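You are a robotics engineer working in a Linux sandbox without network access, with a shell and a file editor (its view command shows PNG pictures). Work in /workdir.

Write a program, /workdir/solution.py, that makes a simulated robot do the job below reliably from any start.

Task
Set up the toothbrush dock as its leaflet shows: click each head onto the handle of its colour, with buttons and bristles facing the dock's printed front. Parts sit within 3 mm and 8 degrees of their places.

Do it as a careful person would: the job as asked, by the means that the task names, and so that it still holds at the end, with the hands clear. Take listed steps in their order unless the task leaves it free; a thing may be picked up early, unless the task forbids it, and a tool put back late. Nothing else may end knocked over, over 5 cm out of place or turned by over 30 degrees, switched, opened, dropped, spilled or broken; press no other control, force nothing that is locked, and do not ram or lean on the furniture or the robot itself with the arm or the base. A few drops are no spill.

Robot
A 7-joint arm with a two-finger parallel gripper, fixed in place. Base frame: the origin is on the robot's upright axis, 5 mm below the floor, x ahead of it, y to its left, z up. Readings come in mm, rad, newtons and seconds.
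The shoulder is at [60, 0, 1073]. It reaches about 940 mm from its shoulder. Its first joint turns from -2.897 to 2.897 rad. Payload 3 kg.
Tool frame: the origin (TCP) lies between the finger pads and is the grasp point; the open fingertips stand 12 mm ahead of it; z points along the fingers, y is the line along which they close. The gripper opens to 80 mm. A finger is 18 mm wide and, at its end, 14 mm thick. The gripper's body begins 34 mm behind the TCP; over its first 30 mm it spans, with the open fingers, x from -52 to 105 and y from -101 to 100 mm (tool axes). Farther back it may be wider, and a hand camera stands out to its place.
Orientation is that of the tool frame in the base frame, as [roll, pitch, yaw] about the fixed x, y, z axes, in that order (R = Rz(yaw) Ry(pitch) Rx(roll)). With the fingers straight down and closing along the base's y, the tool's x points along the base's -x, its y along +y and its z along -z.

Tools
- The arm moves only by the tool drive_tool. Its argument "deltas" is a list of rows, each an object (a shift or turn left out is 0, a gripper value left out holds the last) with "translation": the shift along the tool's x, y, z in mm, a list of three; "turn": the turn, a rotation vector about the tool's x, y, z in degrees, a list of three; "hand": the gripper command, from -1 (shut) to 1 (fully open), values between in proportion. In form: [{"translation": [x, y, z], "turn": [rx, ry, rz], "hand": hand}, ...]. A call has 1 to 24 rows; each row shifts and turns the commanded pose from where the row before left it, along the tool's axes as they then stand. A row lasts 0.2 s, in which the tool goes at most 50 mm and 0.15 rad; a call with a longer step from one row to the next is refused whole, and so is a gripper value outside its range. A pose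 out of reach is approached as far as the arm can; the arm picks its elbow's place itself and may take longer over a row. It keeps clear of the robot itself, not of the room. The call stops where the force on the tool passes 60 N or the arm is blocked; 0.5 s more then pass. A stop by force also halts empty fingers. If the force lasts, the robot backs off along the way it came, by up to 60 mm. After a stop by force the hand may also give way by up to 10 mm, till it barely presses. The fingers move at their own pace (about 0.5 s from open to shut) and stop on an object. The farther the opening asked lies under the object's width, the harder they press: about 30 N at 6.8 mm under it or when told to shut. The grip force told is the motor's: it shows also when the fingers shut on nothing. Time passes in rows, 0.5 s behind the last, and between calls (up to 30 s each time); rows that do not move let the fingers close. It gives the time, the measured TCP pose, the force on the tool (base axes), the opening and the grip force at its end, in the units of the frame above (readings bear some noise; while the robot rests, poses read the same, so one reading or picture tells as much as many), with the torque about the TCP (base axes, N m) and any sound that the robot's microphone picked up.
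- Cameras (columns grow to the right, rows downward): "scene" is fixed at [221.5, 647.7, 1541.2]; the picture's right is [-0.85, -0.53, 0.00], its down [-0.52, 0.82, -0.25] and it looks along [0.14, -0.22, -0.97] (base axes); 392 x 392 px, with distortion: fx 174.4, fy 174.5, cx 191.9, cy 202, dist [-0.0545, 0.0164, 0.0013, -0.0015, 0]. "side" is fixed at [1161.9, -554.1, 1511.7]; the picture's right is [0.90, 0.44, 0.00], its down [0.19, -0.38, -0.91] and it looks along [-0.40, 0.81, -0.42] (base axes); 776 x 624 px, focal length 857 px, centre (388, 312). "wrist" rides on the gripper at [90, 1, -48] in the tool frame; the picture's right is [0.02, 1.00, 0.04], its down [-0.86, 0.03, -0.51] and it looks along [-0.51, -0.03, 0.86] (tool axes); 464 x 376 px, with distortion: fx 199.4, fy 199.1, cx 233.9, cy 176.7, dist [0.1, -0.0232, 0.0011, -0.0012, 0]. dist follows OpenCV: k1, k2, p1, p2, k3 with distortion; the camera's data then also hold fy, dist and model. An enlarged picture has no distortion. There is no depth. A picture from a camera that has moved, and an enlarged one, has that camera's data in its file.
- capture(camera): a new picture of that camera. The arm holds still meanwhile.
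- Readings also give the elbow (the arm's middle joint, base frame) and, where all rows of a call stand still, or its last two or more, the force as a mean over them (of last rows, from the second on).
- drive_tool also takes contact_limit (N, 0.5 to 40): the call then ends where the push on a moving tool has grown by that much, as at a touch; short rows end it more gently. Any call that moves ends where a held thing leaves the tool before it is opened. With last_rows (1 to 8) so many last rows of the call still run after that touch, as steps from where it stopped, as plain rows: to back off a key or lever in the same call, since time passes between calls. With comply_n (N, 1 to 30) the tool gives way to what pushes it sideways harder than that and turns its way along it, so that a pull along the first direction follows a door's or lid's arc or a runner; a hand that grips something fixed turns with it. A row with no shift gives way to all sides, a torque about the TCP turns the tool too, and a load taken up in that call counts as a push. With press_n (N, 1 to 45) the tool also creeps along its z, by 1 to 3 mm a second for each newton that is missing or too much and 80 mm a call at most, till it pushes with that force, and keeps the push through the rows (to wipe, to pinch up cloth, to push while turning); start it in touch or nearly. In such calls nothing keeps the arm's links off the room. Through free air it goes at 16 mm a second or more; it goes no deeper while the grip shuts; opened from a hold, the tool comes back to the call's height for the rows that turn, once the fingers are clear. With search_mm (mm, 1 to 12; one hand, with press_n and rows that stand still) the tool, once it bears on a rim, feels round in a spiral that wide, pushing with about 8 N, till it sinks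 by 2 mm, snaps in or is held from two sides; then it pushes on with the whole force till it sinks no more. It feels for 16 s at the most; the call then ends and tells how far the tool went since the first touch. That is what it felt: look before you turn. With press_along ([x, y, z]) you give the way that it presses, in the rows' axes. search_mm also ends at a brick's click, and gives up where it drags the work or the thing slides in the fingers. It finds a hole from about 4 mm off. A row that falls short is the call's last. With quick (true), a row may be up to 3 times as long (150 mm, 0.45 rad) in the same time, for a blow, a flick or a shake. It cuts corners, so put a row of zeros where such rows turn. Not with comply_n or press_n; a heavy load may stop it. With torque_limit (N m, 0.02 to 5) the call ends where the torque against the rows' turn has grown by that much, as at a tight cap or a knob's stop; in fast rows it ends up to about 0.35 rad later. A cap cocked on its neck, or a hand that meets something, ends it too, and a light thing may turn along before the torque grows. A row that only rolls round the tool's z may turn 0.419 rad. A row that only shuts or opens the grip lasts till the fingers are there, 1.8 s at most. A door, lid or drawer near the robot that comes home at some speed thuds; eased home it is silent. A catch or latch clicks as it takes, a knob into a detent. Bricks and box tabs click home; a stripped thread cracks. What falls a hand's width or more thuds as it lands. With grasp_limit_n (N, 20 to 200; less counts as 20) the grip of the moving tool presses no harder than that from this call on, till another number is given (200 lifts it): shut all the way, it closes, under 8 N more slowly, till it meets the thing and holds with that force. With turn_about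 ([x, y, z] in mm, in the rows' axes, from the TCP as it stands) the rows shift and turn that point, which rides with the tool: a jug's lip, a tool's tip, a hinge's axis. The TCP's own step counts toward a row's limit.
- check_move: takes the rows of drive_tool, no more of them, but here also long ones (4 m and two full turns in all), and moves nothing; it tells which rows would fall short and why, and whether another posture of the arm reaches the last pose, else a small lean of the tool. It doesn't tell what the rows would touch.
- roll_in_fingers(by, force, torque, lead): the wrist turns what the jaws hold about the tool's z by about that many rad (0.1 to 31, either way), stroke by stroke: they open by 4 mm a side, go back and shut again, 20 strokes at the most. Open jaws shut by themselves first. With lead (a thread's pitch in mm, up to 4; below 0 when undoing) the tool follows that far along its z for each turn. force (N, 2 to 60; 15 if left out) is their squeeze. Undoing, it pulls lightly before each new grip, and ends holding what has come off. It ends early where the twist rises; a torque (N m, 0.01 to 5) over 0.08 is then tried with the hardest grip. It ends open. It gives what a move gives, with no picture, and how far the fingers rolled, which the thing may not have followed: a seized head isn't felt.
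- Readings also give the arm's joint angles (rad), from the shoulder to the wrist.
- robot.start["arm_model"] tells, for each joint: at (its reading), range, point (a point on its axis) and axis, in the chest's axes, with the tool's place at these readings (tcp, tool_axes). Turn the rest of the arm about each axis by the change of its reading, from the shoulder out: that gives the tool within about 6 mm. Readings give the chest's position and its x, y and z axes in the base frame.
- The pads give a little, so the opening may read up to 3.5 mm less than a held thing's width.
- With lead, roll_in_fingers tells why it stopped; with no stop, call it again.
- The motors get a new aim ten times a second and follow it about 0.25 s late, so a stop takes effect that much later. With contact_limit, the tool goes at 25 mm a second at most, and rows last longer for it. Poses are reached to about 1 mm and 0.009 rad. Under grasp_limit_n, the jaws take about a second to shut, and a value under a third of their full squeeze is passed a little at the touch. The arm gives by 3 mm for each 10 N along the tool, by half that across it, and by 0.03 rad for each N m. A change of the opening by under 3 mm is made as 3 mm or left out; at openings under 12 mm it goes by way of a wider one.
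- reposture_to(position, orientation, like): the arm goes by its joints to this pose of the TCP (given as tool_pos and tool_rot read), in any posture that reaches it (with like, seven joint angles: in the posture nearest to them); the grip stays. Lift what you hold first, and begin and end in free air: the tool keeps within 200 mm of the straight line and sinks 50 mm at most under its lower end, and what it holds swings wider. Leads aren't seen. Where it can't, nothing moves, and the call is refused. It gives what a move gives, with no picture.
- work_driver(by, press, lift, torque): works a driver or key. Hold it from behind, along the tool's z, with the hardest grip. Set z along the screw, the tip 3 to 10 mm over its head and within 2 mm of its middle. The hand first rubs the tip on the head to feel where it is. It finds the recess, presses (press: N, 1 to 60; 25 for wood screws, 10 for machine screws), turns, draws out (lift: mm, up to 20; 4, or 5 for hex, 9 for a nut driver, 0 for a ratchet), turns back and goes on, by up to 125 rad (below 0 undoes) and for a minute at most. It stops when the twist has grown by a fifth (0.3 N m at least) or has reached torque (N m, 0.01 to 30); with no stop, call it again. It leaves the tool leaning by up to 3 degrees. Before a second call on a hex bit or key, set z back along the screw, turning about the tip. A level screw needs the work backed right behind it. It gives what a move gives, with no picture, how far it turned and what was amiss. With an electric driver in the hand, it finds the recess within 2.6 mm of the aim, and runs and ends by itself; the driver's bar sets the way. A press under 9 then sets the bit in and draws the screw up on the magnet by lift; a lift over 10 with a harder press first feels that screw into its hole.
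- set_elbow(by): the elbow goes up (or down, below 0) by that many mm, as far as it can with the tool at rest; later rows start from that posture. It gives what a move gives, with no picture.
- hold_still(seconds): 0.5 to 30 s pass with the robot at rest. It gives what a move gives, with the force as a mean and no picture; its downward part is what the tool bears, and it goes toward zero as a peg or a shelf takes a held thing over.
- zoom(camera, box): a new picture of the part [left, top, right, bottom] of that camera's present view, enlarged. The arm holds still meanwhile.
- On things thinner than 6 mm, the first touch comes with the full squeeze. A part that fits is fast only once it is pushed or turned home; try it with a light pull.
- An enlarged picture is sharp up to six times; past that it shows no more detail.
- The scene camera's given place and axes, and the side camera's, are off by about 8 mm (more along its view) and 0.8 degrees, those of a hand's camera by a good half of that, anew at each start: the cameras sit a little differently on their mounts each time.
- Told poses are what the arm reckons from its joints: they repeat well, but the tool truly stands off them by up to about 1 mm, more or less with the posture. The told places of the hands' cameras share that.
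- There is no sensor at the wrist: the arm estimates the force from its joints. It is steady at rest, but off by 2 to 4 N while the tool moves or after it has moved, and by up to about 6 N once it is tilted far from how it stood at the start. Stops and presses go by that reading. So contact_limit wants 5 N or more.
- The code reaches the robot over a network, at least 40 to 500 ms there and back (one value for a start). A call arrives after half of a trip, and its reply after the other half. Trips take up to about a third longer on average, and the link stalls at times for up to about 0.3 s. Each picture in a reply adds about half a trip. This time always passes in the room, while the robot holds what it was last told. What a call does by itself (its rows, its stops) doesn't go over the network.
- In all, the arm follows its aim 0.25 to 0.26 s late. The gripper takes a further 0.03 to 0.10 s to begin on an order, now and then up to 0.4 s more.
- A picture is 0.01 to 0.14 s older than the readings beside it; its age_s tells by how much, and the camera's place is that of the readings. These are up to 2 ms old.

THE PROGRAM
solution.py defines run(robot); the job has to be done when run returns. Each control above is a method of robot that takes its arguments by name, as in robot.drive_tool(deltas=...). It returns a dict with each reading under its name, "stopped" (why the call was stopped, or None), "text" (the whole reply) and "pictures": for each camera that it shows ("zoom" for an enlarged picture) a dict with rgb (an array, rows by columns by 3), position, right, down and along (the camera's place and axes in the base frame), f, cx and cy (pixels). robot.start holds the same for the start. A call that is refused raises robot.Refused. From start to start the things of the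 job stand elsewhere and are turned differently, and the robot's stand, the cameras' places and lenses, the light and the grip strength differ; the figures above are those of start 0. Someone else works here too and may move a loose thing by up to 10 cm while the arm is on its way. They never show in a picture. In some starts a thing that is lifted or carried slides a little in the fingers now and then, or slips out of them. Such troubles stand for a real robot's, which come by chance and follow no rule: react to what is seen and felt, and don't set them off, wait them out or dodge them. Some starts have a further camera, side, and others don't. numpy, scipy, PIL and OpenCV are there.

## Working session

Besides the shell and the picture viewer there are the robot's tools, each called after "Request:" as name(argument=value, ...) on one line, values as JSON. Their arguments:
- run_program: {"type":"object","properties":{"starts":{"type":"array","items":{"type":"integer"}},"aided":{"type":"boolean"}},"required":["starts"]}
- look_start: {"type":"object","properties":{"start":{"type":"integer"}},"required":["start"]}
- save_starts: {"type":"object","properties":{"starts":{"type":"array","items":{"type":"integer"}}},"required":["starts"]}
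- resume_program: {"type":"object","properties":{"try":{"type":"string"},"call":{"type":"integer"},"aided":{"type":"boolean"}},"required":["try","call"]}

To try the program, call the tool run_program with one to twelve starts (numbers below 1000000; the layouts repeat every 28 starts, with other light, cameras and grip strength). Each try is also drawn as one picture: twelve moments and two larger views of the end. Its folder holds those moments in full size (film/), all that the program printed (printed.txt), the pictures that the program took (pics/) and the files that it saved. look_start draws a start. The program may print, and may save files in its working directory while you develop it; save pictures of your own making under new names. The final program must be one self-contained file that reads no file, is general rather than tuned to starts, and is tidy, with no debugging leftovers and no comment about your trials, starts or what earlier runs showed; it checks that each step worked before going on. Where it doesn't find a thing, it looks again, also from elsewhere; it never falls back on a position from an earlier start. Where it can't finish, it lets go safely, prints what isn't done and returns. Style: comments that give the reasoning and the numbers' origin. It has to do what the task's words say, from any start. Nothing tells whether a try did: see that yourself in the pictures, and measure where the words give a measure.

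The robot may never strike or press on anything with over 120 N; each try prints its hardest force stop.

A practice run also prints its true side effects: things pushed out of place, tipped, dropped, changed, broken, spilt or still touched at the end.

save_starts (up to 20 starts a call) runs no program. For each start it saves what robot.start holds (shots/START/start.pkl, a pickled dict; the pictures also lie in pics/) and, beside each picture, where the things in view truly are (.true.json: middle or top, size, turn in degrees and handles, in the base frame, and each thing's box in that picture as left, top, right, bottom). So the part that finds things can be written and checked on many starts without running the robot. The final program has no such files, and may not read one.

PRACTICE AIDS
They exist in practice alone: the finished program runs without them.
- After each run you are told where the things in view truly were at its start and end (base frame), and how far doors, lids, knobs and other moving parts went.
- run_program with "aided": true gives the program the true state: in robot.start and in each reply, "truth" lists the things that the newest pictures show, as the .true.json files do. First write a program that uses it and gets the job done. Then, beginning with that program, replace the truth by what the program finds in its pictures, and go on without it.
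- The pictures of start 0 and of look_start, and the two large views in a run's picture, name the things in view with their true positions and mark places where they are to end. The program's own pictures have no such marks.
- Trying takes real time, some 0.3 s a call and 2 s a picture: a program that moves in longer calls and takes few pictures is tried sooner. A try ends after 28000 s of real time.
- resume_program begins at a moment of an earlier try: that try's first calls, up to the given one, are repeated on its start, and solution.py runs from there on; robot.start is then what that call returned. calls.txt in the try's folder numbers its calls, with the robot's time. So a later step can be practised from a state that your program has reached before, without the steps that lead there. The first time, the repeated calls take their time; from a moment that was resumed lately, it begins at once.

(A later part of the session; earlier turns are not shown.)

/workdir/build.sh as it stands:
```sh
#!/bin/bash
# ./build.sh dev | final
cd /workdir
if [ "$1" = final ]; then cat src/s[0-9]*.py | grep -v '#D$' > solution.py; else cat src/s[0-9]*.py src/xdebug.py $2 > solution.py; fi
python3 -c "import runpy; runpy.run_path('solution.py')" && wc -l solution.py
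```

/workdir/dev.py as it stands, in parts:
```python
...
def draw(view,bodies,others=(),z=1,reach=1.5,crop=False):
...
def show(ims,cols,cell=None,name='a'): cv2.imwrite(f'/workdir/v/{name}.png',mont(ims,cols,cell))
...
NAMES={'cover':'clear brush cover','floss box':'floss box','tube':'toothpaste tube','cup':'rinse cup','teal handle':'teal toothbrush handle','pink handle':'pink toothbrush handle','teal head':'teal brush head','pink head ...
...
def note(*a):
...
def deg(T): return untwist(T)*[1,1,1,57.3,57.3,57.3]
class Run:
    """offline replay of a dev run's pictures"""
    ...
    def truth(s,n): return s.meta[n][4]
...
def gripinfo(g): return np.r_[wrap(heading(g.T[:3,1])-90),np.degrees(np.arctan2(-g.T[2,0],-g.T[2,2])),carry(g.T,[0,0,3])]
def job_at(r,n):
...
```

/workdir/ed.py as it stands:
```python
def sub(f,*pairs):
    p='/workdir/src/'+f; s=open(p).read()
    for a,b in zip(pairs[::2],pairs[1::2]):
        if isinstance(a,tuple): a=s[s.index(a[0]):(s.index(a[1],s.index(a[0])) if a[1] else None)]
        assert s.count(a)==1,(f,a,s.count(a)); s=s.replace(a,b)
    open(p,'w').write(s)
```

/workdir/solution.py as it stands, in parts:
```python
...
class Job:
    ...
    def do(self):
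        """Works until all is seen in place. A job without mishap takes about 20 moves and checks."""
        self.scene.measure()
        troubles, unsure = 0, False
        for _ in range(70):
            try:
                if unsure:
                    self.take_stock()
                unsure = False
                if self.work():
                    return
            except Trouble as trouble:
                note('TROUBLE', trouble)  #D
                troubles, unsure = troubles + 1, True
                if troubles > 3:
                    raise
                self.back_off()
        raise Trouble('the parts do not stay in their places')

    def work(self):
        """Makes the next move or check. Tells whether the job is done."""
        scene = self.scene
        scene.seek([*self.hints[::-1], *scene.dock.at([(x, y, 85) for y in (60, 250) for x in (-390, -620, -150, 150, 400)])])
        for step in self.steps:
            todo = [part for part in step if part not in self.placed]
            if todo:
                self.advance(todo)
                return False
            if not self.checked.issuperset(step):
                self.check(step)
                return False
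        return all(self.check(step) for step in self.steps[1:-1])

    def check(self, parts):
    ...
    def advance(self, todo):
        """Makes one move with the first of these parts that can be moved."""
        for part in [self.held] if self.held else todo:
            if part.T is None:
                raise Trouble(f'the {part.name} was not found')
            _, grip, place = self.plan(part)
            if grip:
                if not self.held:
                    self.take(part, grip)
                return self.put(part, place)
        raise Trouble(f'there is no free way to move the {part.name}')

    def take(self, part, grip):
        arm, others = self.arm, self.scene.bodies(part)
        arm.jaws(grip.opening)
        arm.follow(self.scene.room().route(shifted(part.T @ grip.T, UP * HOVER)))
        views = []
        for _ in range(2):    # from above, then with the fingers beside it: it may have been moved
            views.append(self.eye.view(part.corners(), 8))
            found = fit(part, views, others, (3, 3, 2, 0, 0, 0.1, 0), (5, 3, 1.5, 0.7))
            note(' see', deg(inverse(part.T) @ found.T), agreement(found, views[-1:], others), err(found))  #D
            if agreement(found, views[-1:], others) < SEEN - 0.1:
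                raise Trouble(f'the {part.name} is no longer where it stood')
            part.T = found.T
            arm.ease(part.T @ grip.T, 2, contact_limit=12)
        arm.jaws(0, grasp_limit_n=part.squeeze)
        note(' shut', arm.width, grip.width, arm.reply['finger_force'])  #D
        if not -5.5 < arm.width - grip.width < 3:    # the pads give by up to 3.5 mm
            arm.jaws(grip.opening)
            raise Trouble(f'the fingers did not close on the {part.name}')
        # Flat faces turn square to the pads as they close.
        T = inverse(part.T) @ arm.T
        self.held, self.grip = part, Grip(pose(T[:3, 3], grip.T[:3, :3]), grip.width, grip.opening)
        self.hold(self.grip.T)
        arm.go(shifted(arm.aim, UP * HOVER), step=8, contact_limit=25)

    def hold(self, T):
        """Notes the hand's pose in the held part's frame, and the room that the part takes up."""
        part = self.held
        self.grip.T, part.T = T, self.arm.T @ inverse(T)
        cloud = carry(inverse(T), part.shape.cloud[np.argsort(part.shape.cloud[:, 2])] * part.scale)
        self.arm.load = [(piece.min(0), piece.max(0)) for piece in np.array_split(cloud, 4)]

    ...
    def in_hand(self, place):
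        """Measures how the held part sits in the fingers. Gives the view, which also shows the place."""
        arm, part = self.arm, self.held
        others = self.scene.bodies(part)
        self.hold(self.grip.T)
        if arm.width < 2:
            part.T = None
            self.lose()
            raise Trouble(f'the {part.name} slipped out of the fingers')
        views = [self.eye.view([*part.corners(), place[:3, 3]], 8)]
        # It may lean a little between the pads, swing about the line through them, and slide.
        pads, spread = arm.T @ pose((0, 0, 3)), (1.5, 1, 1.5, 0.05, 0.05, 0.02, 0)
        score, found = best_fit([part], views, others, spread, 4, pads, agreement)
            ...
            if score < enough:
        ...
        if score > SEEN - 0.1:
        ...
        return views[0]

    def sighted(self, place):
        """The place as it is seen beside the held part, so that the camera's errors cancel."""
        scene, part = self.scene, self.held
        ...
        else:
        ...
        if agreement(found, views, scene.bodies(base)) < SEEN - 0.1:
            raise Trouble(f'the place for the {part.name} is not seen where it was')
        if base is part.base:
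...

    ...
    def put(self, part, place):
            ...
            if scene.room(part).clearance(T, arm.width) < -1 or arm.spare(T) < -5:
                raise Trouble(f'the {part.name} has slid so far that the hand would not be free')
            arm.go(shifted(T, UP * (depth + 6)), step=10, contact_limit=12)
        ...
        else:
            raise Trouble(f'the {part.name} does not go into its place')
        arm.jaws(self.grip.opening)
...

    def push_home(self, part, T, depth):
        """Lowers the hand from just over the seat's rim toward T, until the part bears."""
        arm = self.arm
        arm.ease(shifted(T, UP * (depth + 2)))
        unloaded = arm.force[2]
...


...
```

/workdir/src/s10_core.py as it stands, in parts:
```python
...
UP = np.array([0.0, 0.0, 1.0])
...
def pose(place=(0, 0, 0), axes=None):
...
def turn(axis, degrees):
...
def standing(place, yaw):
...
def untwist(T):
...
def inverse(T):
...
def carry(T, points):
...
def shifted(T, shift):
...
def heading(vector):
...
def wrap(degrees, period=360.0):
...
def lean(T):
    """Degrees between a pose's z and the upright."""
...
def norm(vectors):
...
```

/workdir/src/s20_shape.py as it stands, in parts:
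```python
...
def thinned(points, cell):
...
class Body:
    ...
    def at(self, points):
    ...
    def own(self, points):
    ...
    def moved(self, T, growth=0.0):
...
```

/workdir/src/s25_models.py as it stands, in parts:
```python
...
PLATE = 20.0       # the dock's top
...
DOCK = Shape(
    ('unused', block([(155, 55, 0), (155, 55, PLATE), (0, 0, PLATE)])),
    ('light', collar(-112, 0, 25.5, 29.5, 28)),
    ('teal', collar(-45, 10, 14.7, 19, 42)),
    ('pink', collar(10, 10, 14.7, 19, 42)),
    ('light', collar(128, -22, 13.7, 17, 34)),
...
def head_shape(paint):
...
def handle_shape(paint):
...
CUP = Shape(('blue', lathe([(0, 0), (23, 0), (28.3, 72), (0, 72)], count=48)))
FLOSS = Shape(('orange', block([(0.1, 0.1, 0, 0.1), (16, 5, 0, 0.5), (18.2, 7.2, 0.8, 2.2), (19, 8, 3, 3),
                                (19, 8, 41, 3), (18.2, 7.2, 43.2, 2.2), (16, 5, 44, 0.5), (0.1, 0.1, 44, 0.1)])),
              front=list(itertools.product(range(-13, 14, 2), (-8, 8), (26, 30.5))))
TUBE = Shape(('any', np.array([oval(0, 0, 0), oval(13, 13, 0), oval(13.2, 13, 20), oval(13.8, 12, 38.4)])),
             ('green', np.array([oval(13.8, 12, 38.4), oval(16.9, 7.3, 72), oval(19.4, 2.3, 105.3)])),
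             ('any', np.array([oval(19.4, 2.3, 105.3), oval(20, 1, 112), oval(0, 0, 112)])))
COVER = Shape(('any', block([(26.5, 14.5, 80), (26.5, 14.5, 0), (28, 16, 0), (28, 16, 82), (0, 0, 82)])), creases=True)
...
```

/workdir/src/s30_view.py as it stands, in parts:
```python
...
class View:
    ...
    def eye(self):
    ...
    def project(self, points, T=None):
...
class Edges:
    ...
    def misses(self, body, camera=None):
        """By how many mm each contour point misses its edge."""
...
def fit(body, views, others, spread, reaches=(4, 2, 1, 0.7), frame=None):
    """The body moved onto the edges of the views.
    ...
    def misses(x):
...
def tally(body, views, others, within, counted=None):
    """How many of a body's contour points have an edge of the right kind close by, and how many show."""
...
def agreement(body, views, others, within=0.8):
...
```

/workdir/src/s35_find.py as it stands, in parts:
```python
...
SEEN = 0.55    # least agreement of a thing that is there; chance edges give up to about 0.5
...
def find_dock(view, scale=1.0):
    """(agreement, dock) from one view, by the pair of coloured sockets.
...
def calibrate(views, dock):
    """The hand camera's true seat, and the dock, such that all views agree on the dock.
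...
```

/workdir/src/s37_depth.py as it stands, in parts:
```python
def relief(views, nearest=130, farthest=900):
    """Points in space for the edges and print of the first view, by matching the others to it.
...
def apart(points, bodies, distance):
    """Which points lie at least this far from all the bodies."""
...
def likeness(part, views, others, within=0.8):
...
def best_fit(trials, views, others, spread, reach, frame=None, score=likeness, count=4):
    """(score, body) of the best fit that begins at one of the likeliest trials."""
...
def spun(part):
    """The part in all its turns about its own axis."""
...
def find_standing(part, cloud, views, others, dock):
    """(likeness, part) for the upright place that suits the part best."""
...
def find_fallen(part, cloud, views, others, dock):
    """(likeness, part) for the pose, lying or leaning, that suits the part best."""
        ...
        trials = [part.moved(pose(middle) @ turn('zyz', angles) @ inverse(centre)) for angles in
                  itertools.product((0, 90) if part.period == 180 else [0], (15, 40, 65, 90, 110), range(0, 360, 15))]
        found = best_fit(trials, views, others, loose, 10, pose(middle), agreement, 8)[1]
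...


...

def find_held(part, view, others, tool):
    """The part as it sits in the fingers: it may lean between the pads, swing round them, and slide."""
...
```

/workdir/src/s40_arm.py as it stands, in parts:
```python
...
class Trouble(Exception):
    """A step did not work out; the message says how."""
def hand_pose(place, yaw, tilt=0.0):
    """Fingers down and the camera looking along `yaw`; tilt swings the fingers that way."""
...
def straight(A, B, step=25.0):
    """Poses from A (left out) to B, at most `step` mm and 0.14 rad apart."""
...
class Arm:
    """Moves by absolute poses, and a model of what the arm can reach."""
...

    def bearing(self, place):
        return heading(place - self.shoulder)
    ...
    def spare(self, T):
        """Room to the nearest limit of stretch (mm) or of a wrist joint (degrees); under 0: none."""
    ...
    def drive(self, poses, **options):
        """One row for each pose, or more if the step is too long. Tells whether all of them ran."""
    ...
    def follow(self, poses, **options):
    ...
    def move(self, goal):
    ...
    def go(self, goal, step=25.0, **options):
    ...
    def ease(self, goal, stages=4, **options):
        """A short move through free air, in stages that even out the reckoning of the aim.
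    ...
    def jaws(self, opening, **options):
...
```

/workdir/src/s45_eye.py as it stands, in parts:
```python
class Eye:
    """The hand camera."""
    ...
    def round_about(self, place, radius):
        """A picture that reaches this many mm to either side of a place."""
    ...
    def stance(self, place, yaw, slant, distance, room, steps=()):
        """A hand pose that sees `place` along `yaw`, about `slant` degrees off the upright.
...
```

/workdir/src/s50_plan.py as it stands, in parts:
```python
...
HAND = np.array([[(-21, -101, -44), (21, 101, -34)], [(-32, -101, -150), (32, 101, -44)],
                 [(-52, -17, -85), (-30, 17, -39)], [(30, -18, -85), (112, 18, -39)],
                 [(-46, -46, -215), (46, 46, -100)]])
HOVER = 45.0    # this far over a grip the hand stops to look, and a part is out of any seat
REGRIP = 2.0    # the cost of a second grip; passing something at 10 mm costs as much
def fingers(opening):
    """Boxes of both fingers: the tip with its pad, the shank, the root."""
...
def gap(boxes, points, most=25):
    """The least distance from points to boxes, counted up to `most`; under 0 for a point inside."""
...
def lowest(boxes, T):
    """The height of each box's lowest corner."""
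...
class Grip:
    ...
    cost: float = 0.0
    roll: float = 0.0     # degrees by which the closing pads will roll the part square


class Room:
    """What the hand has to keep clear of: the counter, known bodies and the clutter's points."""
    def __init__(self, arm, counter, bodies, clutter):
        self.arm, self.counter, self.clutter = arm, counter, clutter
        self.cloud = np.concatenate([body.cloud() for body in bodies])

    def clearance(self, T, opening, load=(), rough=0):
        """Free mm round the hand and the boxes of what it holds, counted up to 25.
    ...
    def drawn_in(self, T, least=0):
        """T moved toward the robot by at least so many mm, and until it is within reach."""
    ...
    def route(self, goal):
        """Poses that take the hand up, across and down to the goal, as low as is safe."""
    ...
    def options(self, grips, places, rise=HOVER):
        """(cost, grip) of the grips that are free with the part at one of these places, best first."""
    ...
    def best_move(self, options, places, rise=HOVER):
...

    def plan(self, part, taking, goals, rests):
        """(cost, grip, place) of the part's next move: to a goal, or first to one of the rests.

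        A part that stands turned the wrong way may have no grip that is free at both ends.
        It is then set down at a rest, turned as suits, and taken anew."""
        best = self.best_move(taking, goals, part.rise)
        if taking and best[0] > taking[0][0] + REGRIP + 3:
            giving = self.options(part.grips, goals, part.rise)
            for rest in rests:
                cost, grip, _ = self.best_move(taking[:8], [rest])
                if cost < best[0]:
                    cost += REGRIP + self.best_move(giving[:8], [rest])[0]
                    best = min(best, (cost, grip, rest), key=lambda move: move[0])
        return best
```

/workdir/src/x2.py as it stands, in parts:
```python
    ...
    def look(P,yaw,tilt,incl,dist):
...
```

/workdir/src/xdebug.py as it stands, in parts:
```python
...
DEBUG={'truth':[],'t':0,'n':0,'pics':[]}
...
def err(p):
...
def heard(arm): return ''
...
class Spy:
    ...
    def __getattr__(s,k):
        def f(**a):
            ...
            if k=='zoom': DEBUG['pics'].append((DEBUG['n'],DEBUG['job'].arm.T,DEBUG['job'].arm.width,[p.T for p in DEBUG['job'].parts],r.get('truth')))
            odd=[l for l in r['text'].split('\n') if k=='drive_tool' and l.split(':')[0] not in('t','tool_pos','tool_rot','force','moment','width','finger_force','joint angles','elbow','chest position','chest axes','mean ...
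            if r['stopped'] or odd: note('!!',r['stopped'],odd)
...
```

```bash
cd /workdir && cp -r src /tmp/src_bak_013 && cat > src/s55_parts.py <<'EOF'
@dataclasses.dataclass(eq=False)
class Part(Body):
    """A part of the set. Places and sizes are at scale 1; T is None while it is not found."""

    name: str
    shape: Shape
    paint: str
    seat: tuple              # its foot's place on the dock
    depth: float             # how far it goes into or onto that seat
    holds: list              # (hand yaws, the pads' middle, the width there, cost) in its own frame
    waists: list             # (hand yaws, height, width, cost): where to take it when it lies
    rests: list              # places on the dock where it stands safely, turned any way
    period: int = 360        # the turn after which it looks the same
    tapered: bool = False    # it narrows above its holds, so the fingers close as it slides
    squeeze: float = 200     # N; 200 is the full grip, 20 the lightest
    push: float = TOUCH      # N, the most that seating it may take
    rise: float = HOVER      # from how high it has to come straight down to its seat
    base: 'Part' = None      # the handle that it clicks onto
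    under: 'Part' = None     # the cover that will hide it
    T: np.ndarray = None
    scale: float = 1.0
    last: np.ndarray = None  # where it was when it went missing
    checked: bool = False    # seen in its seat since it was put there
    clicked: bool = False

    def clears_hand(self, T):
        return gap(HAND, carry(inverse(T), self.shape.cloud * self.scale), 4) > 3

    @functools.cached_property
    def grips(self):
        """Grips from above, for the part as it stands."""
        grips = []
        for yaws, middle, width, cost in self.holds:
            for yaw, tilt in itertools.product(yaws, range(-60, 61, 10)):
                T = hand_pose(np.multiply(middle, self.scale), yaw, tilt) @ pose(-PADS)
                if self.clears_hand(T):
                    grips.append(Grip(T, width * self.scale, width * self.scale + 7, cost + (tilt / 25) ** 2))
        return grips

    def side_grips(self):
        """Grips across the part as it lies or leans. The hand slants toward the part's foot,
        so that it shares the quarter turn between taking and setting down."""
        cloud, down = self.cloud(), -self.T[2, :3]
        grips = []
        for (yaws, height, width, cost), way, slant, tips in itertools.product(
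                self.waists, (1, -1), range(-15, 46, 10), (2.2, 3.5)):
            yaw, tilt = heading(way * down), way * (lean(self.T) - slant)
            roll = min((wrap(square - yaw) for square in yaws), key=abs)
            T = hand_pose(UP * height * self.scale, yaw, tilt) @ pose(-PADS)
            # The fingertips stay `tips` mm over what the part lies on.
            T = shifted(T, -down * max(cloud[:, 2].min() + tips - lowest(fingers(0), self.T @ T).min(), 0))
            x, y, z = carry(inverse(self.T @ T), cloud).T
            between = abs(y[(abs(x) < 12) & (abs(z) < 15)])
            if abs(roll) < 50 and len(between) and self.clears_hand(T):
                grips.append(Grip(T, width * self.scale, min(2 * between.max() + 8, 80),
                                  cost + (tilt / 25) ** 2 + abs(roll) / 8 + 3 * tips, roll, rough=True))
        return grips


def leaflet_steps():
    """The parts, grouped by the leaflet's steps 2 to 6; within a step their order is free."""
    faces, sides, all_round, any_way = (0, 180), (90, 270), range(0, 360, 15), range(360)
    plate = [(-112, 0, PLATE), (-20, -33, PLATE), (-62, -34, PLATE)]

    cover = Part('cover', COVER, None, (76, 24, PLATE), 8,
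                 [(faces, (x, 0, 74), 33.4, abs(x) / 15) for x in (0, -15, 15)] + [(sides, (0, 0, 74), 57.4, 0.5)],
                 [(faces, 62, 33.4, 0), (sides, 62, 57.4, 0)],
                 [(-112, 0, 28)], period=180, squeeze=25, push=35, rise=95)
    # A head is held by its disc; off the pads' middle, if a neighbour stands close.
    head = ([(faces, (x, -2.9, 59), 12.8, abs(x) / 2) for x in (0, -4, 4)]
            + [(sides, (0, y, 59), 13, 1 + abs(y) / 2) for y in (0, -5, 5)],
            [(any_way, 18, 14, 1), (sides, 59, 13, 0), (faces, 59, 12.8, 2), (any_way, 44, 7, 4)], plate)
    spares = [Part(f'{side} yellow head', head_shape('yellow'), 'yellow', (x, 24, 28), 18, *head,
                   push=25, under=cover) for side, x in (('right', 88), ('left', 64))]
    floss = Part('floss box', FLOSS, 'orange', (62, -33, PLATE), 10,
                 [(faces, (x, 0, 36), 16, abs(x) / 10) for x in (0, -13, 13)] + [(sides, (0, 0, 37), 38, 1)],
                 [(faces, 33, 16, 0), (sides, 33, 38, 0)], plate, period=180, squeeze=35)
    tube = Part('toothpaste tube', TUBE, 'green', (128, -22, PLATE), 14,
                [(faces, (0, 0, 90), 12.5, 0), (faces, (0, 0, 100), 9.5, 2)],
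                [(sides, 60, 31.6, 0), (sides, 75, 34.3, 1), (faces, 60, 20, 0), (faces, 75, 16, 1)], plate,
                period=180, tapered=True, squeeze=20)
    cup = Part('cup', CUP, 'blue', (-112, 0, PLATE), 8, [(all_round[::2], (0, 0, 64), 56.6, 0)],
               [(any_way, 50, 54.5, 0), (any_way, 62, 56, 1)], [(-112, 0, PLATE)], period=45, squeeze=20)
    handles = [Part(f'{paint} handle', handle_shape(paint), paint, (x, 10, PLATE), 22,
                    [(all_round, (0, 0, 104), 28, 0), (all_round, (0, 0, 112), 26, 1)],    # above the button
                    [(any_way, 70, 28, 0), (any_way, 88, 28, 0.5)], [(x, 10, PLATE), *plate[1:]], tapered=True,
                    rise=105)    # so high, its foot shows clear of the socket of its colour
               for paint, x in (('teal', -45), ('pink', 10))]
    heads = [Part(f'{handle.paint} head', head_shape(handle.paint), handle.paint, (*handle.seat[:2], PLATE + 122),
                  22, *head, push=46, base=handle) for handle in handles]
    return [spares, [cover], [tube, floss, cup], handles, heads]


EOF
python3 - <<'EOF'
from ed import sub
sub('s50_plan.py',
"HOVER = 45.0 ","PADS = np.array([0.0, 0.0, 3.0])    # the pads' middle, from the TCP\nTOUCH = 14.0    # N: well over the force reading's error, and harmless to any part\nHOVER = 45.0 ",
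"    roll: float = 0.0     # degrees by which the closing pads will roll the part square\n",
"    roll: float = 0.0     # degrees by which the closing pads will roll the part square\n    rough: bool = False   # good enough to stand the part up on the flat, but not to seat it\n",
("    def plan(self, part, taking, goals, rests):",None),
'''    def plan(self, part, taking, goals, rests):
        """(cost, grip, place) of the part's next move: to a goal, or first to one of the rests.

        A part that lies, or stands turned the wrong way, may have no grip that will do at both
        ends. It is then set down at a rest, turned as suits, and taken anew."""
        best = self.best_move([option for option in taking if not option[1].rough], goals, part.rise)
        giving = None
        for rest in rests:
            if not taking or best[0] < taking[0][0] + REGRIP + 3:    # no regrip can be cheaper
                break
            giving = giving or self.options(part.grips, goals, part.rise)
            cost, grip, _ = self.best_move(taking[:12], [rest])
            if cost < best[0]:
                cost += REGRIP + self.best_move(giving[:8], [rest])[0]
                best = min(best, (cost, grip, rest), key=lambda move: move[0])
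        return best


''')
sub('s37_depth.py',
("def find_held(",None),
'''def find_held(part, view, others, tool, may_slide):
    """The part as it sits in the fingers: it may lean between the pads, swing round them, and slide."""
    pads = standing(carry(tool, PADS), heading(tool[:3, 1]) - 90)
    spread = (0.7, 0.7, 1.2 if may_slide else 0.4, 0.05, 0.08, 0.02, 0)
    best = (-1.0, part)
    # The farther the search goes, the likelier a chance match, so the more it has to gain.
    for swings, slides, gain, enough in (([0], [0], 0, 1.2), ((-5, 0, 5), (0, 2.5, 5), 0.08, 0.95),
                                         (range(-24, 25, 4), range(-3, 13, 3), 0.15, 0)):
        trials = [part.moved(pads @ turn('xy', angles) @ pose(-slide * UP) @ inverse(pads) @ part.T)
                  for *angles, slide in itertools.product((-2.5, 0, 2.5), swings, slides if may_slide else [0])]
        score, found = best_fit(trials, [view], others, spread, 3, pads, grip_score)
        best = max(best, (score - gain, found), key=lambda found: found[0])
        if best[0] > enough:
            break
    return best[1]


''',
"(15, 40, 65, 90, 110)","(0, 25, 50, 70, 90, 110)")
EOF
cat > src/s60_scene.py <<'EOF'
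# ----------------------------------------------------------------------------
# The scene: what stands where
# ----------------------------------------------------------------------------

# (side, slant, distance) of views that together show a thing from all round.
ALL_ROUND = [(-60, 35, 280), (20, 35, 280), (100, 35, 280), (180, 25, 280)]


class Scene:
    def __init__(self, arm, parts):
        self.arm, self.eye, self.parts = arm, Eye(arm), parts
        self.dock, self.measured = None, False
        self.points = self.clutter = np.zeros((0, 3))
        self.spots = []    # places off the dock where a part has stood, so they are flat

    def bodies(self, *but):
        return [body for body in (self.dock, *self.parts) if body.T is not None and body not in but]

    def room(self, *but):
        return Room(self.arm, self.dock.T[2, 3], self.bodies(*but), self.clutter)

    def place(self, spot, yaw=0):
        return self.dock.T @ standing(np.multiply(spot, self.dock.scale), yaw)

    def on_dock(self, part):
        return np.all(abs(self.dock.own(part.T[:3, 3])[:2]) < DOCK.high[:2])

    def face(self, place, side, slant, distance, steps=()):
        """Turns the camera on a place, from `side` degrees off the dock's front, if it can."""
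        room = self.room()
        T = self.eye.stance(place, heading(self.dock.T[:3, 1]) + side, slant, distance, room, steps)
        if T is not None and not self.arm.drive(room.route(T)) and self.arm.reply['stopped']:
            raise Trouble(f"a move ended early ({self.arm.reply['stopped']})")
        return T is not None and norm((self.arm.T - T)[:3, 3]) < 30

    def circle(self, place, radius, stances):
        return [self.eye.round_about(place, radius) for stance in stances if self.face(place, *stance)]

    def sidesteps(self, place):
        """Views for a relief, from high over the counter's front."""
        steps = [(0, 0, 0), (50, 0, 20), (0, 45, 0), (-40, 0, -15), (0, -60, 0)]
        if not any(self.face(place, side, 35, 380, steps) for side in (0, -30, 30)):
            return []
        middle = self.arm.aim
        views = [self.eye.round_about(place, 300) for step in steps if self.arm.move(middle @ pose(step))]
        return views if len(views) > 3 else []

    def add_clutter(self, *clouds):
        """Keeps the points that stand high and belong to no known body, each as a column."""
        floor = self.dock.T[2, 3] + 32    # the hand's body seldom comes lower
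        points = np.concatenate([self.points, *clouds])
        points = thinned(points[points[:, 2] > floor], 5)
        points = self.points = points[apart(points, self.bodies(), 22)]
        points = points[cKDTree(points).query_ball_point(points, 22, return_length=True) >= 18]    # not strays
        columns = (points[:, None] - np.outer(np.arange(0, 400, 8), UP)).reshape(-1, 3)
        self.clutter = thinned(columns[columns[:, 2] > floor], 8)

    def spot_dock(self, scale=1.0):
        """Sweeps the hand camera round, beginning where the fixed camera is aimed."""
        arm, fixed = self.arm, self.arm.robot.start['pictures']['scene']
        first = arm.bearing(np.add(fixed['position'], np.multiply(fixed['along'], 700)))
        arm.move(shifted(arm.aim, UP * max(arm.shoulder[2] + 110 - arm.aim[2, 3], 0)))
        for tilt, swing in itertools.product((10, 25), (0, -25, 25, -50, 50, -80, 80)):
            if arm.move(standing(arm.shoulder, first + swing) @ hand_pose((400 + 3 * tilt, 0, 110), 0, tilt)):
                score, dock = find_dock(self.eye.view(), scale)
                if score > SEEN:
                    return dock
        raise Trouble('the dock was not found')

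    def measure(self):
        """Finds the dock and what stands round it, and calibrates the camera on the way."""
        self.dock = self.spot_dock()
        sets = [views for views in (self.sidesteps(self.dock.at((x, 0, 110))) for x in (-130, 130)) if views]
        far = [view for views in sets for view in views[::2]]
        self.eye.mount, self.dock = calibrate(far, self.dock)
        self.map(sets)
        near = self.circle(self.dock.at((-15, 0, 30)), 160,
                           [(0, 50, 280), (-70, 30, 230), (0, 20, 200), (80, 30, 230), (170, 30, 230)])
        self.eye.mount, self.dock = calibrate(far[::2] + near, self.dock)
        note('cal', deg(self.eye.mount), self.dock.T[:3, 3], self.dock.scale, len(near))  #D
        self.map(sets)
        for part in self.parts:
            part.scale = self.dock.scale
        self.measured = True

    def map(self, sets):
        for view in itertools.chain(*sets):
            view.T = view.told @ self.eye.mount
        self.points = np.zeros((0, 3))
        self.add_clutter(*(relief(views)[0] for views in sets))

    def follow_dock(self):
        """Measures the dock anew, and looks round for it if it is gone from its place."""
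        for _ in range(2):
            views = self.circle(self.dock.at((0, 0, 50)), 190, [(-35, 30, 280), (30, 30, 280)])
            others = self.bodies(self.dock)
            found = fit(self.dock, views, others, (9, 9, 0, 0, 0, 0.05, 0), (9, 5, 3, 1.5, 0.8))
            note('dock anew', agreement(found, views, others), found.T[:3, 3])  #D
            if agreement(found, views, others) > SEEN:
                self.move_dock(found)
                return self.review(views, filter(self.on_dock, self.bodies(self.dock)))
            found = self.spot_dock(self.dock.scale)
            found.T[2, 3] = self.dock.T[2, 3]
            self.move_dock(found)
        raise Trouble('the dock could not be measured')

    def move_dock(self, dock):
        """Takes over a new pose of the dock; what stands on it goes along."""
        for part in filter(self.on_dock, self.bodies(self.dock)):
            part.T = dock.T @ inverse(self.dock.T) @ part.T
        self.dock = dock

    def lose(self, part):
        part.last, part.T, part.checked = part.middle(), None, False

    def review(self, views, parts):
        """Notes which of these parts are gone: the views should show them, and do not."""
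        for part in list(parts):
            if not (part.under and self.sits(part.under)):
                met, total = tally(part, views, self.bodies(part), 1.5)
                note(' review', part.name, met / (total + 1e-6), total) if met < 0.7 * total else 0  #D
                if met < 0.4 * (total - 30):
                    self.lose(part)

    def missing(self):
        """Tall before short, so that a handle is not taken for the head of its colour."""
        return sorted((part for part in self.parts if part.T is None),
                      key=lambda part: (not part.paint, -part.shape.high[2]))

    def seek(self):
        """Looks for what is missing: where it was last, round what turns up, then along the counter."""
        places = [part.last for part in self.missing() if part.last is not None]
        places += list(self.dock.at([(x, y, 0) for y in (30, 250, -110) for x in (-390, -620, -150, 150, 400)]))
        while places and self.missing():
            found = self.look_round(np.r_[places.pop(0)[:2], self.dock.T[2, 3] + 70])
            if found:
                places.insert(0, np.mean([part.middle() for part in found], 0))

    def look_round(self, place):
        """Gives the missing parts that it finds round this place."""
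        missing, views = self.missing(), self.sidesteps(place)
        if not views:
            return []
        points, colours = relief(views)
        self.add_clutter(points)
        near = norm(points[:, :2] - place[:2]) < 270    # farther out, few of the views show a thing
        cloud = points[near], colours[near]
        found = self.identify(missing, cloud, views[::2])
        if found:
            middle, radius = cv2.minEnclosingCircle(np.float32([part.middle()[:2] for part in found]))
            close = self.circle(np.r_[middle, self.dock.T[2, 3] + 55], radius + 75, ALL_ROUND)
            found = self.identify(missing, cloud, views[:1] + close)
            self.spots += [part.T[:3, 3] for part in found if not self.on_dock(part)]
        for part in self.missing():
            if part.last is not None or len(self.missing()) < 3:    # else this is just the wrong place
                self.identify_fallen(part, cloud, views[::2])
        self.add_clutter()
        return [part for part in missing if part.T is not None]

    def identify(self, parts, cloud, views):
        for part in parts:
            part.T = None
            score, found = find_standing(part, cloud, views, self.bodies(), self.dock)
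            part.T = found.T if score > SEEN + 0.05 else None
            note('found', part.name, len(views), score, found and err(found))  #D
        return [part for part in parts if part.T is not None]

    def identify_fallen(self, part, cloud, views):
        """A first match from afar only tells where to take a closer look."""
        score, found = find_fallen(part, cloud, views, self.bodies(), self.dock)
        note('fallen?', part.name, score, found and err(found))  #D
        if score > SEEN - 0.15:
            size = part.shape.high[2]
            views = self.circle(found.middle(), size / 2 + 45, ALL_ROUND) + views[:1]
            near = norm(cloud[0] - found.middle()) < size
            score, found = find_fallen(part, [column[near] for column in cloud], views, self.bodies(), self.dock)
            note('fallen!', part.name, len(views), score, found and err(found))  #D
            if score > SEEN + 0.1:
                part.T = found.T if lean(found.T) > 4 else standing(found.T[:3, 3], heading(found.T[:3, 0]))

    def off_seat(self, part):
        """By how many mm and degrees a part is off its place on the dock."""
        T = inverse(self.place(part.seat)) @ part.T
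        middle = (0, 0, part.shape.high[2] / 2)
        turned = abs(wrap(heading(T[:3, 0]), part.period)) if part.period >= 180 else 0
        return norm(carry(T, middle) - middle), max(turned, lean(T))

    def sits(self, part):
        """The task allows 3 mm and 8 degrees. A part has to keep well within that at first, which
        leaves room for the measuring error; after that it is left alone up to the limit."""
        return part.T is not None and np.all(np.less(self.off_seat(part), (3, 7) if part.checked else (2.2, 5)))

    def inspect(self, parts):
        """Measures these parts afresh from the dock's front. Tells whether all of them sit well."""
        corners = np.concatenate([part.corners() for part in parts])
        corners = np.r_[corners, self.dock.at([(-65, -45, PLATE), (100, 40, PLATE)])]
        middle = (corners.min(0) + corners.max(0)) / 2
        views = list(itertools.islice((self.eye.view(corners) for side in (-40, 10, 45, -15)
                                       if self.face(middle, side, 45, 260)), 2))
        dock = fit(self.dock, views, self.bodies(self.dock), (2, 2, 2, 0, 0, 0.005, 0), (3, 1.5, 0.8))
        if agreement(dock, views, self.bodies(self.dock)) < SEEN - 0.1:
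            raise Trouble('the dock is not seen at its place')
        for view in views:    # the dock cannot have risen, so that much is the camera's error
            view.T = shifted(view.T, UP * (self.dock.T - dock.T)[2, 3])
        dock.T[2, 3] = self.dock.T[2, 3]
        self.move_dock(dock)
        for part in parts:
            others = self.bodies(part)
            found = fit(part, views, others, (2, 2, 4, 0.03, 0.03, 0.1, 0), (5, 3, 1.5, 0.8))
            score = likeness(found, views, others)
            if part.period == 360:
                other_score, other = best_fit(spun(found), views, others, (1, 1, 1, 0.01, 0.01, 0.2, 0), 3)
                score, found = (other_score, other) if other_score > score + 0.05 else (score, found)
            note('inspect', part.name, len(views), score, *self.off_seat(found), err(found))  #D
            part.T = found.T
            if score < SEEN - 0.1:
                self.lose(part)
            part.checked = self.sits(part)
        return all(part.checked for part in parts)


EOF
cat > src/s70_job.py <<'EOF'
# ----------------------------------------------------------------------------
# The job
# ----------------------------------------------------------------------------

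TAPER = 0.3    # mm by which tube and handle narrow for each mm of height, above their holds


class Job:
    def __init__(self, robot):
        self.steps = leaflet_steps()
        self.parts = sum(self.steps, [])
        self.arm = Arm(robot)
        self.scene = Scene(self.arm, self.parts)
        self.eye = self.scene.eye
        self.held = self.grip = None
        self.misses = []    # hand poses at which taking a part failed

    def do(self):
        """Works until all is seen in place. A job without mishap takes about 20 moves and checks."""
        troubles, unsure = [], True
        for _ in range(80):
            try:
                if unsure:
                    self.take_stock()
                unsure = False
                if self.work():
                    return
            except Trouble as trouble:
                note('TROUBLE', trouble)  #D
                troubles, unsure = [*troubles, str(trouble)], True
                self.back_off()
                if troubles.count(str(trouble)) > 3 or len(troubles) > 12:
                    raise
        raise Trouble('the parts do not stay in their places')

    def take_stock(self):
        if self.scene.measured:
            self.scene.follow_dock()
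        else:
            self.scene.measure()
        if not self.held:
            self.scene.seek()

    def work(self):
        """Makes the next move or check. Tells whether the job is done."""
        if self.held:
            self.put(self.plan([self.held])[2])
            return False
        for step in self.steps:
            todo = [part for part in step if not self.scene.sits(part)]
            if todo:
                if any(part.T is None for part in todo):
                    self.scene.seek()
                part, grip, place = self.plan(todo)
                self.take(part, grip)
                self.put(self.plan([part])[2] if grip.roll else place)
                return False
            if not all(part.checked for part in step):
                self.scene.inspect(step)
                return False
        # The spare heads are under the cover, and the last step has just been checked.
        return all(self.scene.inspect(step) for step in self.steps[1:-1])

    def back_off(self):
        arm = self.arm
        if self.held and arm.width < 2:
            self.hold(self.grip.T)
            self.scene.lose(self.held)
            self.held, arm.load = None, []
        if self.scene.dock:
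            arm.drive(straight(arm.aim, self.scene.room().drawn_in(shifted(arm.aim, UP * 2 * HOVER)), 10))

    def plan(self, parts):
        """(part, grip, place) for the first of these parts that has a free move."""
        scene = self.scene
        for part in parts:
            if part.T is None:
                raise Trouble(f'the {part.name} was not found')
            if part.clicked:    # pulling at it would draw its handle out of the dock
                raise Trouble(f'the {part.name} is clicked on, but does not sit true')
            room, tipped = scene.room(part), lean(part.T)
            if self.held:
                taking = [(0, self.grip)]
            else:
                grips = (part.grips if tipped < 25 else []) + (part.side_grips() if tipped > 8 else [])
                taking = sorted(((cost + self.doubt(part.T @ grip.T), grip) for cost, grip
                                 in room.options(grips, [part.T])), key=lambda option: option[0])
            goals = [scene.place(part.seat, yaw) for yaw in range(0, 360, part.period)]
            for spots in (scene.dock.at(part.rests), scene.spots):
                cost, grip, place = room.plan(part, taking, goals, self.rests(part, spots, taking))
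                note('plan', part.name, len(taking), cost, grip and gripinfo(grip), grip and scene.dock.own(place[:3, 3]))  #D
                if grip:
                    return part, grip, place
        raise Trouble(f'there is no free way to move the {part.name}')

    def doubt(self, T):
        """An extra cost for a grip that is like one that failed."""
        return sum(4 for miss in self.misses if norm(untwist(inverse(miss) @ T) * [1, 1, 1, 25, 25, 25]) < 10)

    def rests(self, part, spots, taking):
        """Poses at those of the spots that are free. A seat is no rest for a rough grip."""
        others, rough = self.scene.bodies(part, self.scene.dock), any(grip.rough for _, grip in taking)
        return [standing(spot, heading(self.scene.dock.T[:3, 0]) + yaw) for spot in spots
                if apart([spot + 10 * UP], others, part.shape.high[0] + 10)[0]
                and not (rough and self.is_seat(part, spot)) for yaw in range(0, 360, 15)]

    def is_seat(self, part, spot):
        return norm(self.scene.dock.own(spot) - part.seat) < 1

    def take(self, part, grip):
        arm, scene = self.arm, self.scene
        arm.jaws(grip.opening)
        arm.follow(scene.room().route(shifted(part.T @ grip.T, UP * HOVER)))
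        near = [other for other in scene.bodies(part, scene.dock) if norm(other.middle() - part.middle()) < 220]
        scene.review([self.eye.view()], near)
        if any(other.T is None for other in near):
            raise Trouble(f'something near the {part.name} has been moved')
        try:
            self.close_in(part, grip)
        except Trouble:
            self.misses.append(part.T @ grip.T)
            scene.lose(part)
            arm.jaws(grip.opening)
            raise
        # Flat faces turn square to the pads as they close.
        T = pose((inverse(part.T) @ arm.T)[:3, 3], grip.T[:3, :3])
        self.held, self.grip = part, dataclasses.replace(grip, width=arm.width)
        self.hold(turn('z', grip.roll) @ T)
        part.checked = False
        arm.go(shifted(arm.aim, UP * HOVER), step=8, contact_limit=25)

    def close_in(self, part, grip):
        """Looks from above, and again with the fingers beside the part, before they shut."""
        arm, others, views = self.arm, self.scene.bodies(part), []
        tipping = 0.05 if lean(part.T) > 4 else 0
        for _ in range(2):
            views.append(self.eye.view(part.corners(), 8))
            found = fit(part, views, others, (3, 3, 2, tipping, tipping, 0.1, 0), (5, 3, 1.5, 0.7))
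            note(' see', deg(inverse(part.T) @ found.T), agreement(found, views[-1:], others), err(found))  #D
            if agreement(found, views[-1:], others) < SEEN - 0.1:
                raise Trouble(f'the {part.name} is no longer where it was')
            part.T = found.T
            arm.ease(part.T @ grip.T, 2, contact_limit=12)
        arm.jaws(0, grasp_limit_n=part.squeeze)
        note(' shut', arm.width, grip.width, arm.reply['finger_force'])  #D
        if not max(grip.width - 5.5, 2) < arm.width < grip.width + 3:    # the pads give by up to 3.5 mm
            raise Trouble(f'the fingers did not close on the {part.name}')

    def hold(self, T):
        """Notes the hand's pose in the held part's frame, and the room that the part takes up."""
        part = self.held
        self.grip.T, part.T = T, self.arm.T @ inverse(T)
        cloud = carry(inverse(T), part.shape.cloud[np.argsort(part.shape.cloud[:, 2])] * part.scale)
        self.arm.load = [(piece.min(0), piece.max(0)) for piece in np.array_split(cloud, 4)]

    def in_hand(self, place):
        """Measures how the held part sits in the fingers. Gives the view, which also shows the place."""
        arm, part, grip = self.arm, self.held, self.grip
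        if arm.width < 2:
            raise Trouble(f'the {part.name} slipped out of the fingers')
        felt = part.tapered and not grip.rough    # the opening tells a slide better than the picture
        slide = (grip.width - arm.width) / TAPER
        if felt and slide > 1:
            grip.T, grip.width = shifted(grip.T, UP * min(slide, 20)), arm.width
        self.hold(grip.T)
        view = self.eye.view([*part.corners(), place[:3, 3]], 8)
        found = find_held(part, view, self.scene.bodies(part), arm.T, not felt or slide > 3)
        note(' held', deg(inverse(part.T) @ found.T), agreement(found, [view], self.scene.bodies(part)), err(found), arm.width, arm.reply['finger_force'])  #D
        if agreement(found, [view], self.scene.bodies(part)) > SEEN - 0.15:
            self.hold(inverse(found.T) @ arm.T)
        return view

    def sighted(self, place):
        """The place as it is seen beside the held part, so that the camera's errors cancel."""
        scene, part = self.scene, self.held
        views = [self.in_hand(place)]
        if not scene.on_dock(part):
            return place
        views.append(self.eye.round_about(place[:3, 3], 130))
        if part.base and self.is_seat(part, place[:3, 3]):
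            base, spread = part.base, (1.5, 1.5, 0.4, 0.02, 0.02, 0, 0)
        else:
            base, spread = scene.dock, (2, 2, 0.4, 0, 0, 0.003, 0)
        found = fit(base, views, scene.bodies(base), spread, (3, 2, 1, 0.6))
        note(' base', deg(inverse(base.T) @ found.T), agreement(found, views, scene.bodies(base)))  #D
        if agreement(found, views, scene.bodies(base)) < SEEN - 0.1:
            if self.grip.rough:    # so slanted, the camera may well look past the dock
                return place
            raise Trouble(f'the place for the {part.name} is not seen where it was')
        if base is part.base:
            return pose(found.at(UP * base.shape.high[2]) - UP * part.depth * part.scale, place[:3, :3])
        return found.T @ inverse(base.T) @ place

    def put(self, place):
        """Carries the held part to a place, lowers it till it bears, and lets go."""
        arm, part, grip = self.arm, self.held, self.grip
        seat = self.is_seat(part, place[:3, 3])
        depth, rise = (part.depth * part.scale, part.rise) if seat else (0, HOVER)
        arm.follow(self.scene.room(part).route(shifted(place @ grip.T, UP * rise)))
        # If it lands on the rim twice, the aim is varied; most along the camera's line of sight.
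        for aside in ((0, 0), (0, 0), (1.3, 0), (-1.3, 0), (0, 1), (0, -1)):
            left = self.lower(place, depth, carry(turn('z', heading(arm.T[:3, 1]) - 90), (*aside, 0)))
            if left < (depth - 4 if part.base else depth / 2) or (not seat and left < 5):
                break
            arm.go(shifted(arm.aim, UP * (rise - depth)), step=10)
        else:
            grip.rough = True
            raise Trouble(f'the {part.name} does not go into its place')
        arm.jaws(grip.opening)
        self.held, arm.load, part.T = None, [], place
        arm.go(shifted(arm.aim, UP * HOVER), step=10, contact_limit=15)
        if seat and (not part.clicked if part.base else part.push > TOUCH and abs(left) > 2):
            self.press(part)

    def lower(self, place, depth, aside):
        """One try at lowering the held part. Gives the mm that it then still lacks."""
        arm, part, grip = self.arm, self.held, self.grip
        self.sighted(place)
        T = place @ grip.T
        if self.scene.room(part).clearance(T, arm.width) < -1 or arm.spare(T) < -5:
            raise Trouble(f'the {part.name} has slid so far that the hand would not be free')
        if arm.drive(straight(arm.aim, shifted(T, UP * (depth + 6)), 10), contact_limit=12):
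            T = shifted(self.sighted(place), aside) @ grip.T
            self.push_home(part, T, depth)
        if arm.width < 2:
            raise Trouble(f'the {part.name} slipped out of the fingers')
        left = (arm.T - T)[2, 3]
        if left > depth + 2:    # it touched even before the rim, so it hangs lower than it seemed to
            self.hold(shifted(grip.T, UP * min(left - depth, 10)))
        return left

    def push_home(self, part, T, depth):
        """Lowers the hand from just over the seat's rim toward T, until the part bears.

        The arm gives like a spring, so each 3 mm of aim past a touch add about 5 N."""
        arm = self.arm
        arm.ease(shifted(T, UP * (depth + 2)))
        unloaded = arm.force[2]
        for height in np.arange(depth - 3, -40, -3.0):
            arm.drive([shifted(T, UP * height)] * 3)
            left, force = (arm.T - T)[2, 3], arm.force[2] - unloaded
            note('   push', height, left, force, (arm.T - T)[:2, 3])  #D
            part.clicked |= bool(part.base and depth) and arm.heard('snap', 'click')
            if left > depth - 2 or not depth:    # on a rim or on the flat, more force would only do harm
                enough = 9
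            else:
                home = part.clicked if part.base else left < 2
                enough = part.push / 2 if home else part.push
            if (force > enough and left - height > 2) or left < (-4 if depth else -12) or arm.reply['stopped']:
                break
        arm.go(shifted(T, UP * left), step=4)

    def press(self, part):
        """Presses a part home with the shut fingertips, where the grip alone could not."""
        arm = self.arm
        arm.jaws(0)
        T = pose(part.at(UP * part.shape.high[2]), arm.T[:3, :3]) @ pose(-12 * UP)
        self.push_home(part, T, part.depth * part.scale)
        arm.go(shifted(arm.aim, UP * HOVER), step=10)

    def let_go(self):
        """Stands what is still held on the nearest free flat spot."""
        part, scene = self.held, self.scene
        if part:
            self.grip.rough = True
            taking = [(0, self.grip)]
            rests = self.rests(part, [*scene.dock.at(part.rests), *scene.spots], taking)
            place = scene.room(part).best_move(taking, rests)[2]
            if place is not None:
                self.put(place)

    def report(self):
        for part in self.parts:
            if not part.checked:
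                print(f'Not done: the {part.name} has not been seen in its place.')
            elif part.base and not part.clicked:
                print(f'Not done: the {part.name} was not heard to click.')


def run(robot):
    job = Job(robot)
    DEBUG['job'] = job  #D
    for action in (job.do, job.let_go):
        try:
            action()
        except (Trouble, robot.Refused) as trouble:
            print(f'Stopped: {trouble}.')
    job.report()
EOF
python3 - <<'EOF'
from ed import sub
sub('s40_arm.py',"    def bearing(self, place):",'''    def heard(self, *sounds):
        return any(sound in line for line in self.reply['text'].splitlines() if 'heard' in line for sound in sounds)

    def bearing(self, place):''')
sub('s37_depth.py',"cloud = np.concatenate([body.cloud() for body in bodies])\n    return cKDTree","cloud = np.concatenate([np.zeros((0, 3)), *(body.cloud() for body in bodies)])\n    return cKDTree")
EOF
./build.sh dev && time python3 /tmp/f.py
```

```text
1647 solution.py
teal handle 0.95 [0.6 1.7 0.0 142.5]
pink handle 1.16 [0.5 0.3 0.6 1.1]
toothpaste tube 0.70 [0.2 -0.0 1.1 0.1]
cup 0.82 [0.5 0.4 -0.7 -12.0]
right yellow head 1.24 [-0.5 1.2 0.1 -2.1]
left yellow head 1.37 [-0.4 -0.4 0.6 7.9]
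teal head 1.36 [-0.5 0.8 0.5 -4.0]
pink head 1.20 [-0.4 -0.6 1.2 -6.9]
floss box 0.95 [0.5 -0.2 0.3 0.2]
cover 0.90 [-0.0 -0.4 0.0 0.5]
8.30435299873352
teal handle 1.22 [0.3 1.2 0.6 -3.6]
pink handle 1.17 [0.4 0.3 0.7 1.2]
toothpaste tube 0.77 [0.4 0.3 0.1 0.5]
cup 0.82 [0.0 1.1 -0.6 -21.0]
right yellow head 1.41 [-0.2 1.3 -0.1 4.1]
left yellow head 1.46 [-0.4 0.2 -0.1 2.9]
teal head 1.48 [-0.5 0.9 -0.3 -0.1]
pink head 1.37 [-0.1 0.6 -0.4 0.2]
floss box 0.97 [0.5 0.2 -0.1 0.2]
cover 0.79 [0.5 0.4 -0.9 0.4]
9.438876628875732
teal handle 1.24 [0.1 0.5 0.3 5.0]
pink handle 1.13 [0.7 0.4 0.0 2.6]
toothpaste tube 0.85 [0.4 -0.2 0.5 0.1]
cup 0.88 [0.3 0.5 -1.3 -22.5]
right yellow head 1.35 [0.5 0.6 -0.7 0.1]
left yellow head 1.35 [-0.5 0.3 0.1 7.8]
teal head 1.29 [-0.4 1.3 -0.4 8.4]
pink head 1.41 [-0.2 0.5 -0.3 -3.7]
floss box 0.94 [-0.5 -0.0 0.0 1.4]
cover 0.94 [-0.6 0.1 -0.5 0.8]
6.26422381401062
teal handle 1.22 [-0.1 0.3 0.3 0.9]
pink handle 1.23 [0.5 0.1 0.4 1.3]
toothpaste tube 0.81 [1.2 0.1 -1.2 -0.4]
cup 0.81 [-0.5 0.8 -0.9 -0.2]
right yellow head 1.32 [0.9 0.6 -0.6 7.6]
left yellow head 1.39 [-0.1 1.0 -0.6 9.9]
teal head 1.25 [-0.0 1.2 -0.4 4.3]
pink head 1.29 [-0.4 0.9 -0.2 1.2]
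floss box 0.86 [-0.5 -0.1 -0.1 1.1]
cover 0.89 [-0.3 0.6 -1.3 1.4]
9.33704948425293
real	0m35.889s
user	0m36.345s
sys	0m0.484s
```

```bash
cd /workdir && cat >> dev.py <<'EOF'
TRUTH=[]
def err(p):
    c=[t for t in TRUTH if t['name']==NAMES.get(p.name,'yellow brush head')]
    if not c: return p.T[:3,3]
    t=min(c,key=lambda t:norm(t['centre']-p.middle())); return 'err %.1f %.1f %.1f yaw %.0f tilt %.0f/%s'%(*(p.middle()-t['centre']),wrap(heading(p.T[:3,0])-t.get('yaw',0),p.period),lean(p.T),t.get('tilt'))
EOF
cat > /tmp/k.py <<'EOF'
exec(open('/workdir/dev.py').read())
r=Run('012_start0'); print([n for n in r.ns if 96<n<135])
j=job_at(r,100); p=j.P['right yellow head']; p.T=None
V=r.views(111,121); TRUTH[:]=r.truth(121); t=time.time()
cloud=relief(V); s,f=find_fallen(p,cloud,V[::2],j.scene.bodies(),r.dock); note(s,err(f),time.time()-t)
p.T=f.T; t=time.time()
g=p.side_grips(); print(len(g),time.time()-t)
part,grip,place=j.plan([p]); print(time.time()-t, grip.roll,grip.opening,lean(p.T@grip.T))
ims=[]
for v in V[::2]:
    uv=v.project(p.middle())[0]; im=draw(v,[p],[r.dock],z=6); u,w=np.int32(uv*6); ims.append(im[max(w-230,0):w+230,max(u-230,0):u+230])
show(ims,3)
EOF
python3 /tmp/k.py
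```

```text
[100, 102, 108, 110, 113, 115, 117, 119, 121, 124, 126, 128, 130, 132]
1.11 err 0.1 -2.1 1.5 yaw 0 tilt 91/94 4.68
84 0.02511882781982422
plan right yellow head 0 inf None None
plan right yellow head 0 inf None NoneTraceback (most recent call last):
  File "/tmp/k.py", line 8, in <module>
    part,grip,place=j.plan([p]); print(time.time()-t, grip.roll,grip.opening,lean(p.T@grip.T))
                    ~~~~~~^^^^^
  File "/workdir/src/s70_job.py", line 94, in plan
    raise Trouble(f'there is no free way to move the {part.name}')
Trouble: there is no free way to move the right yellow head
```

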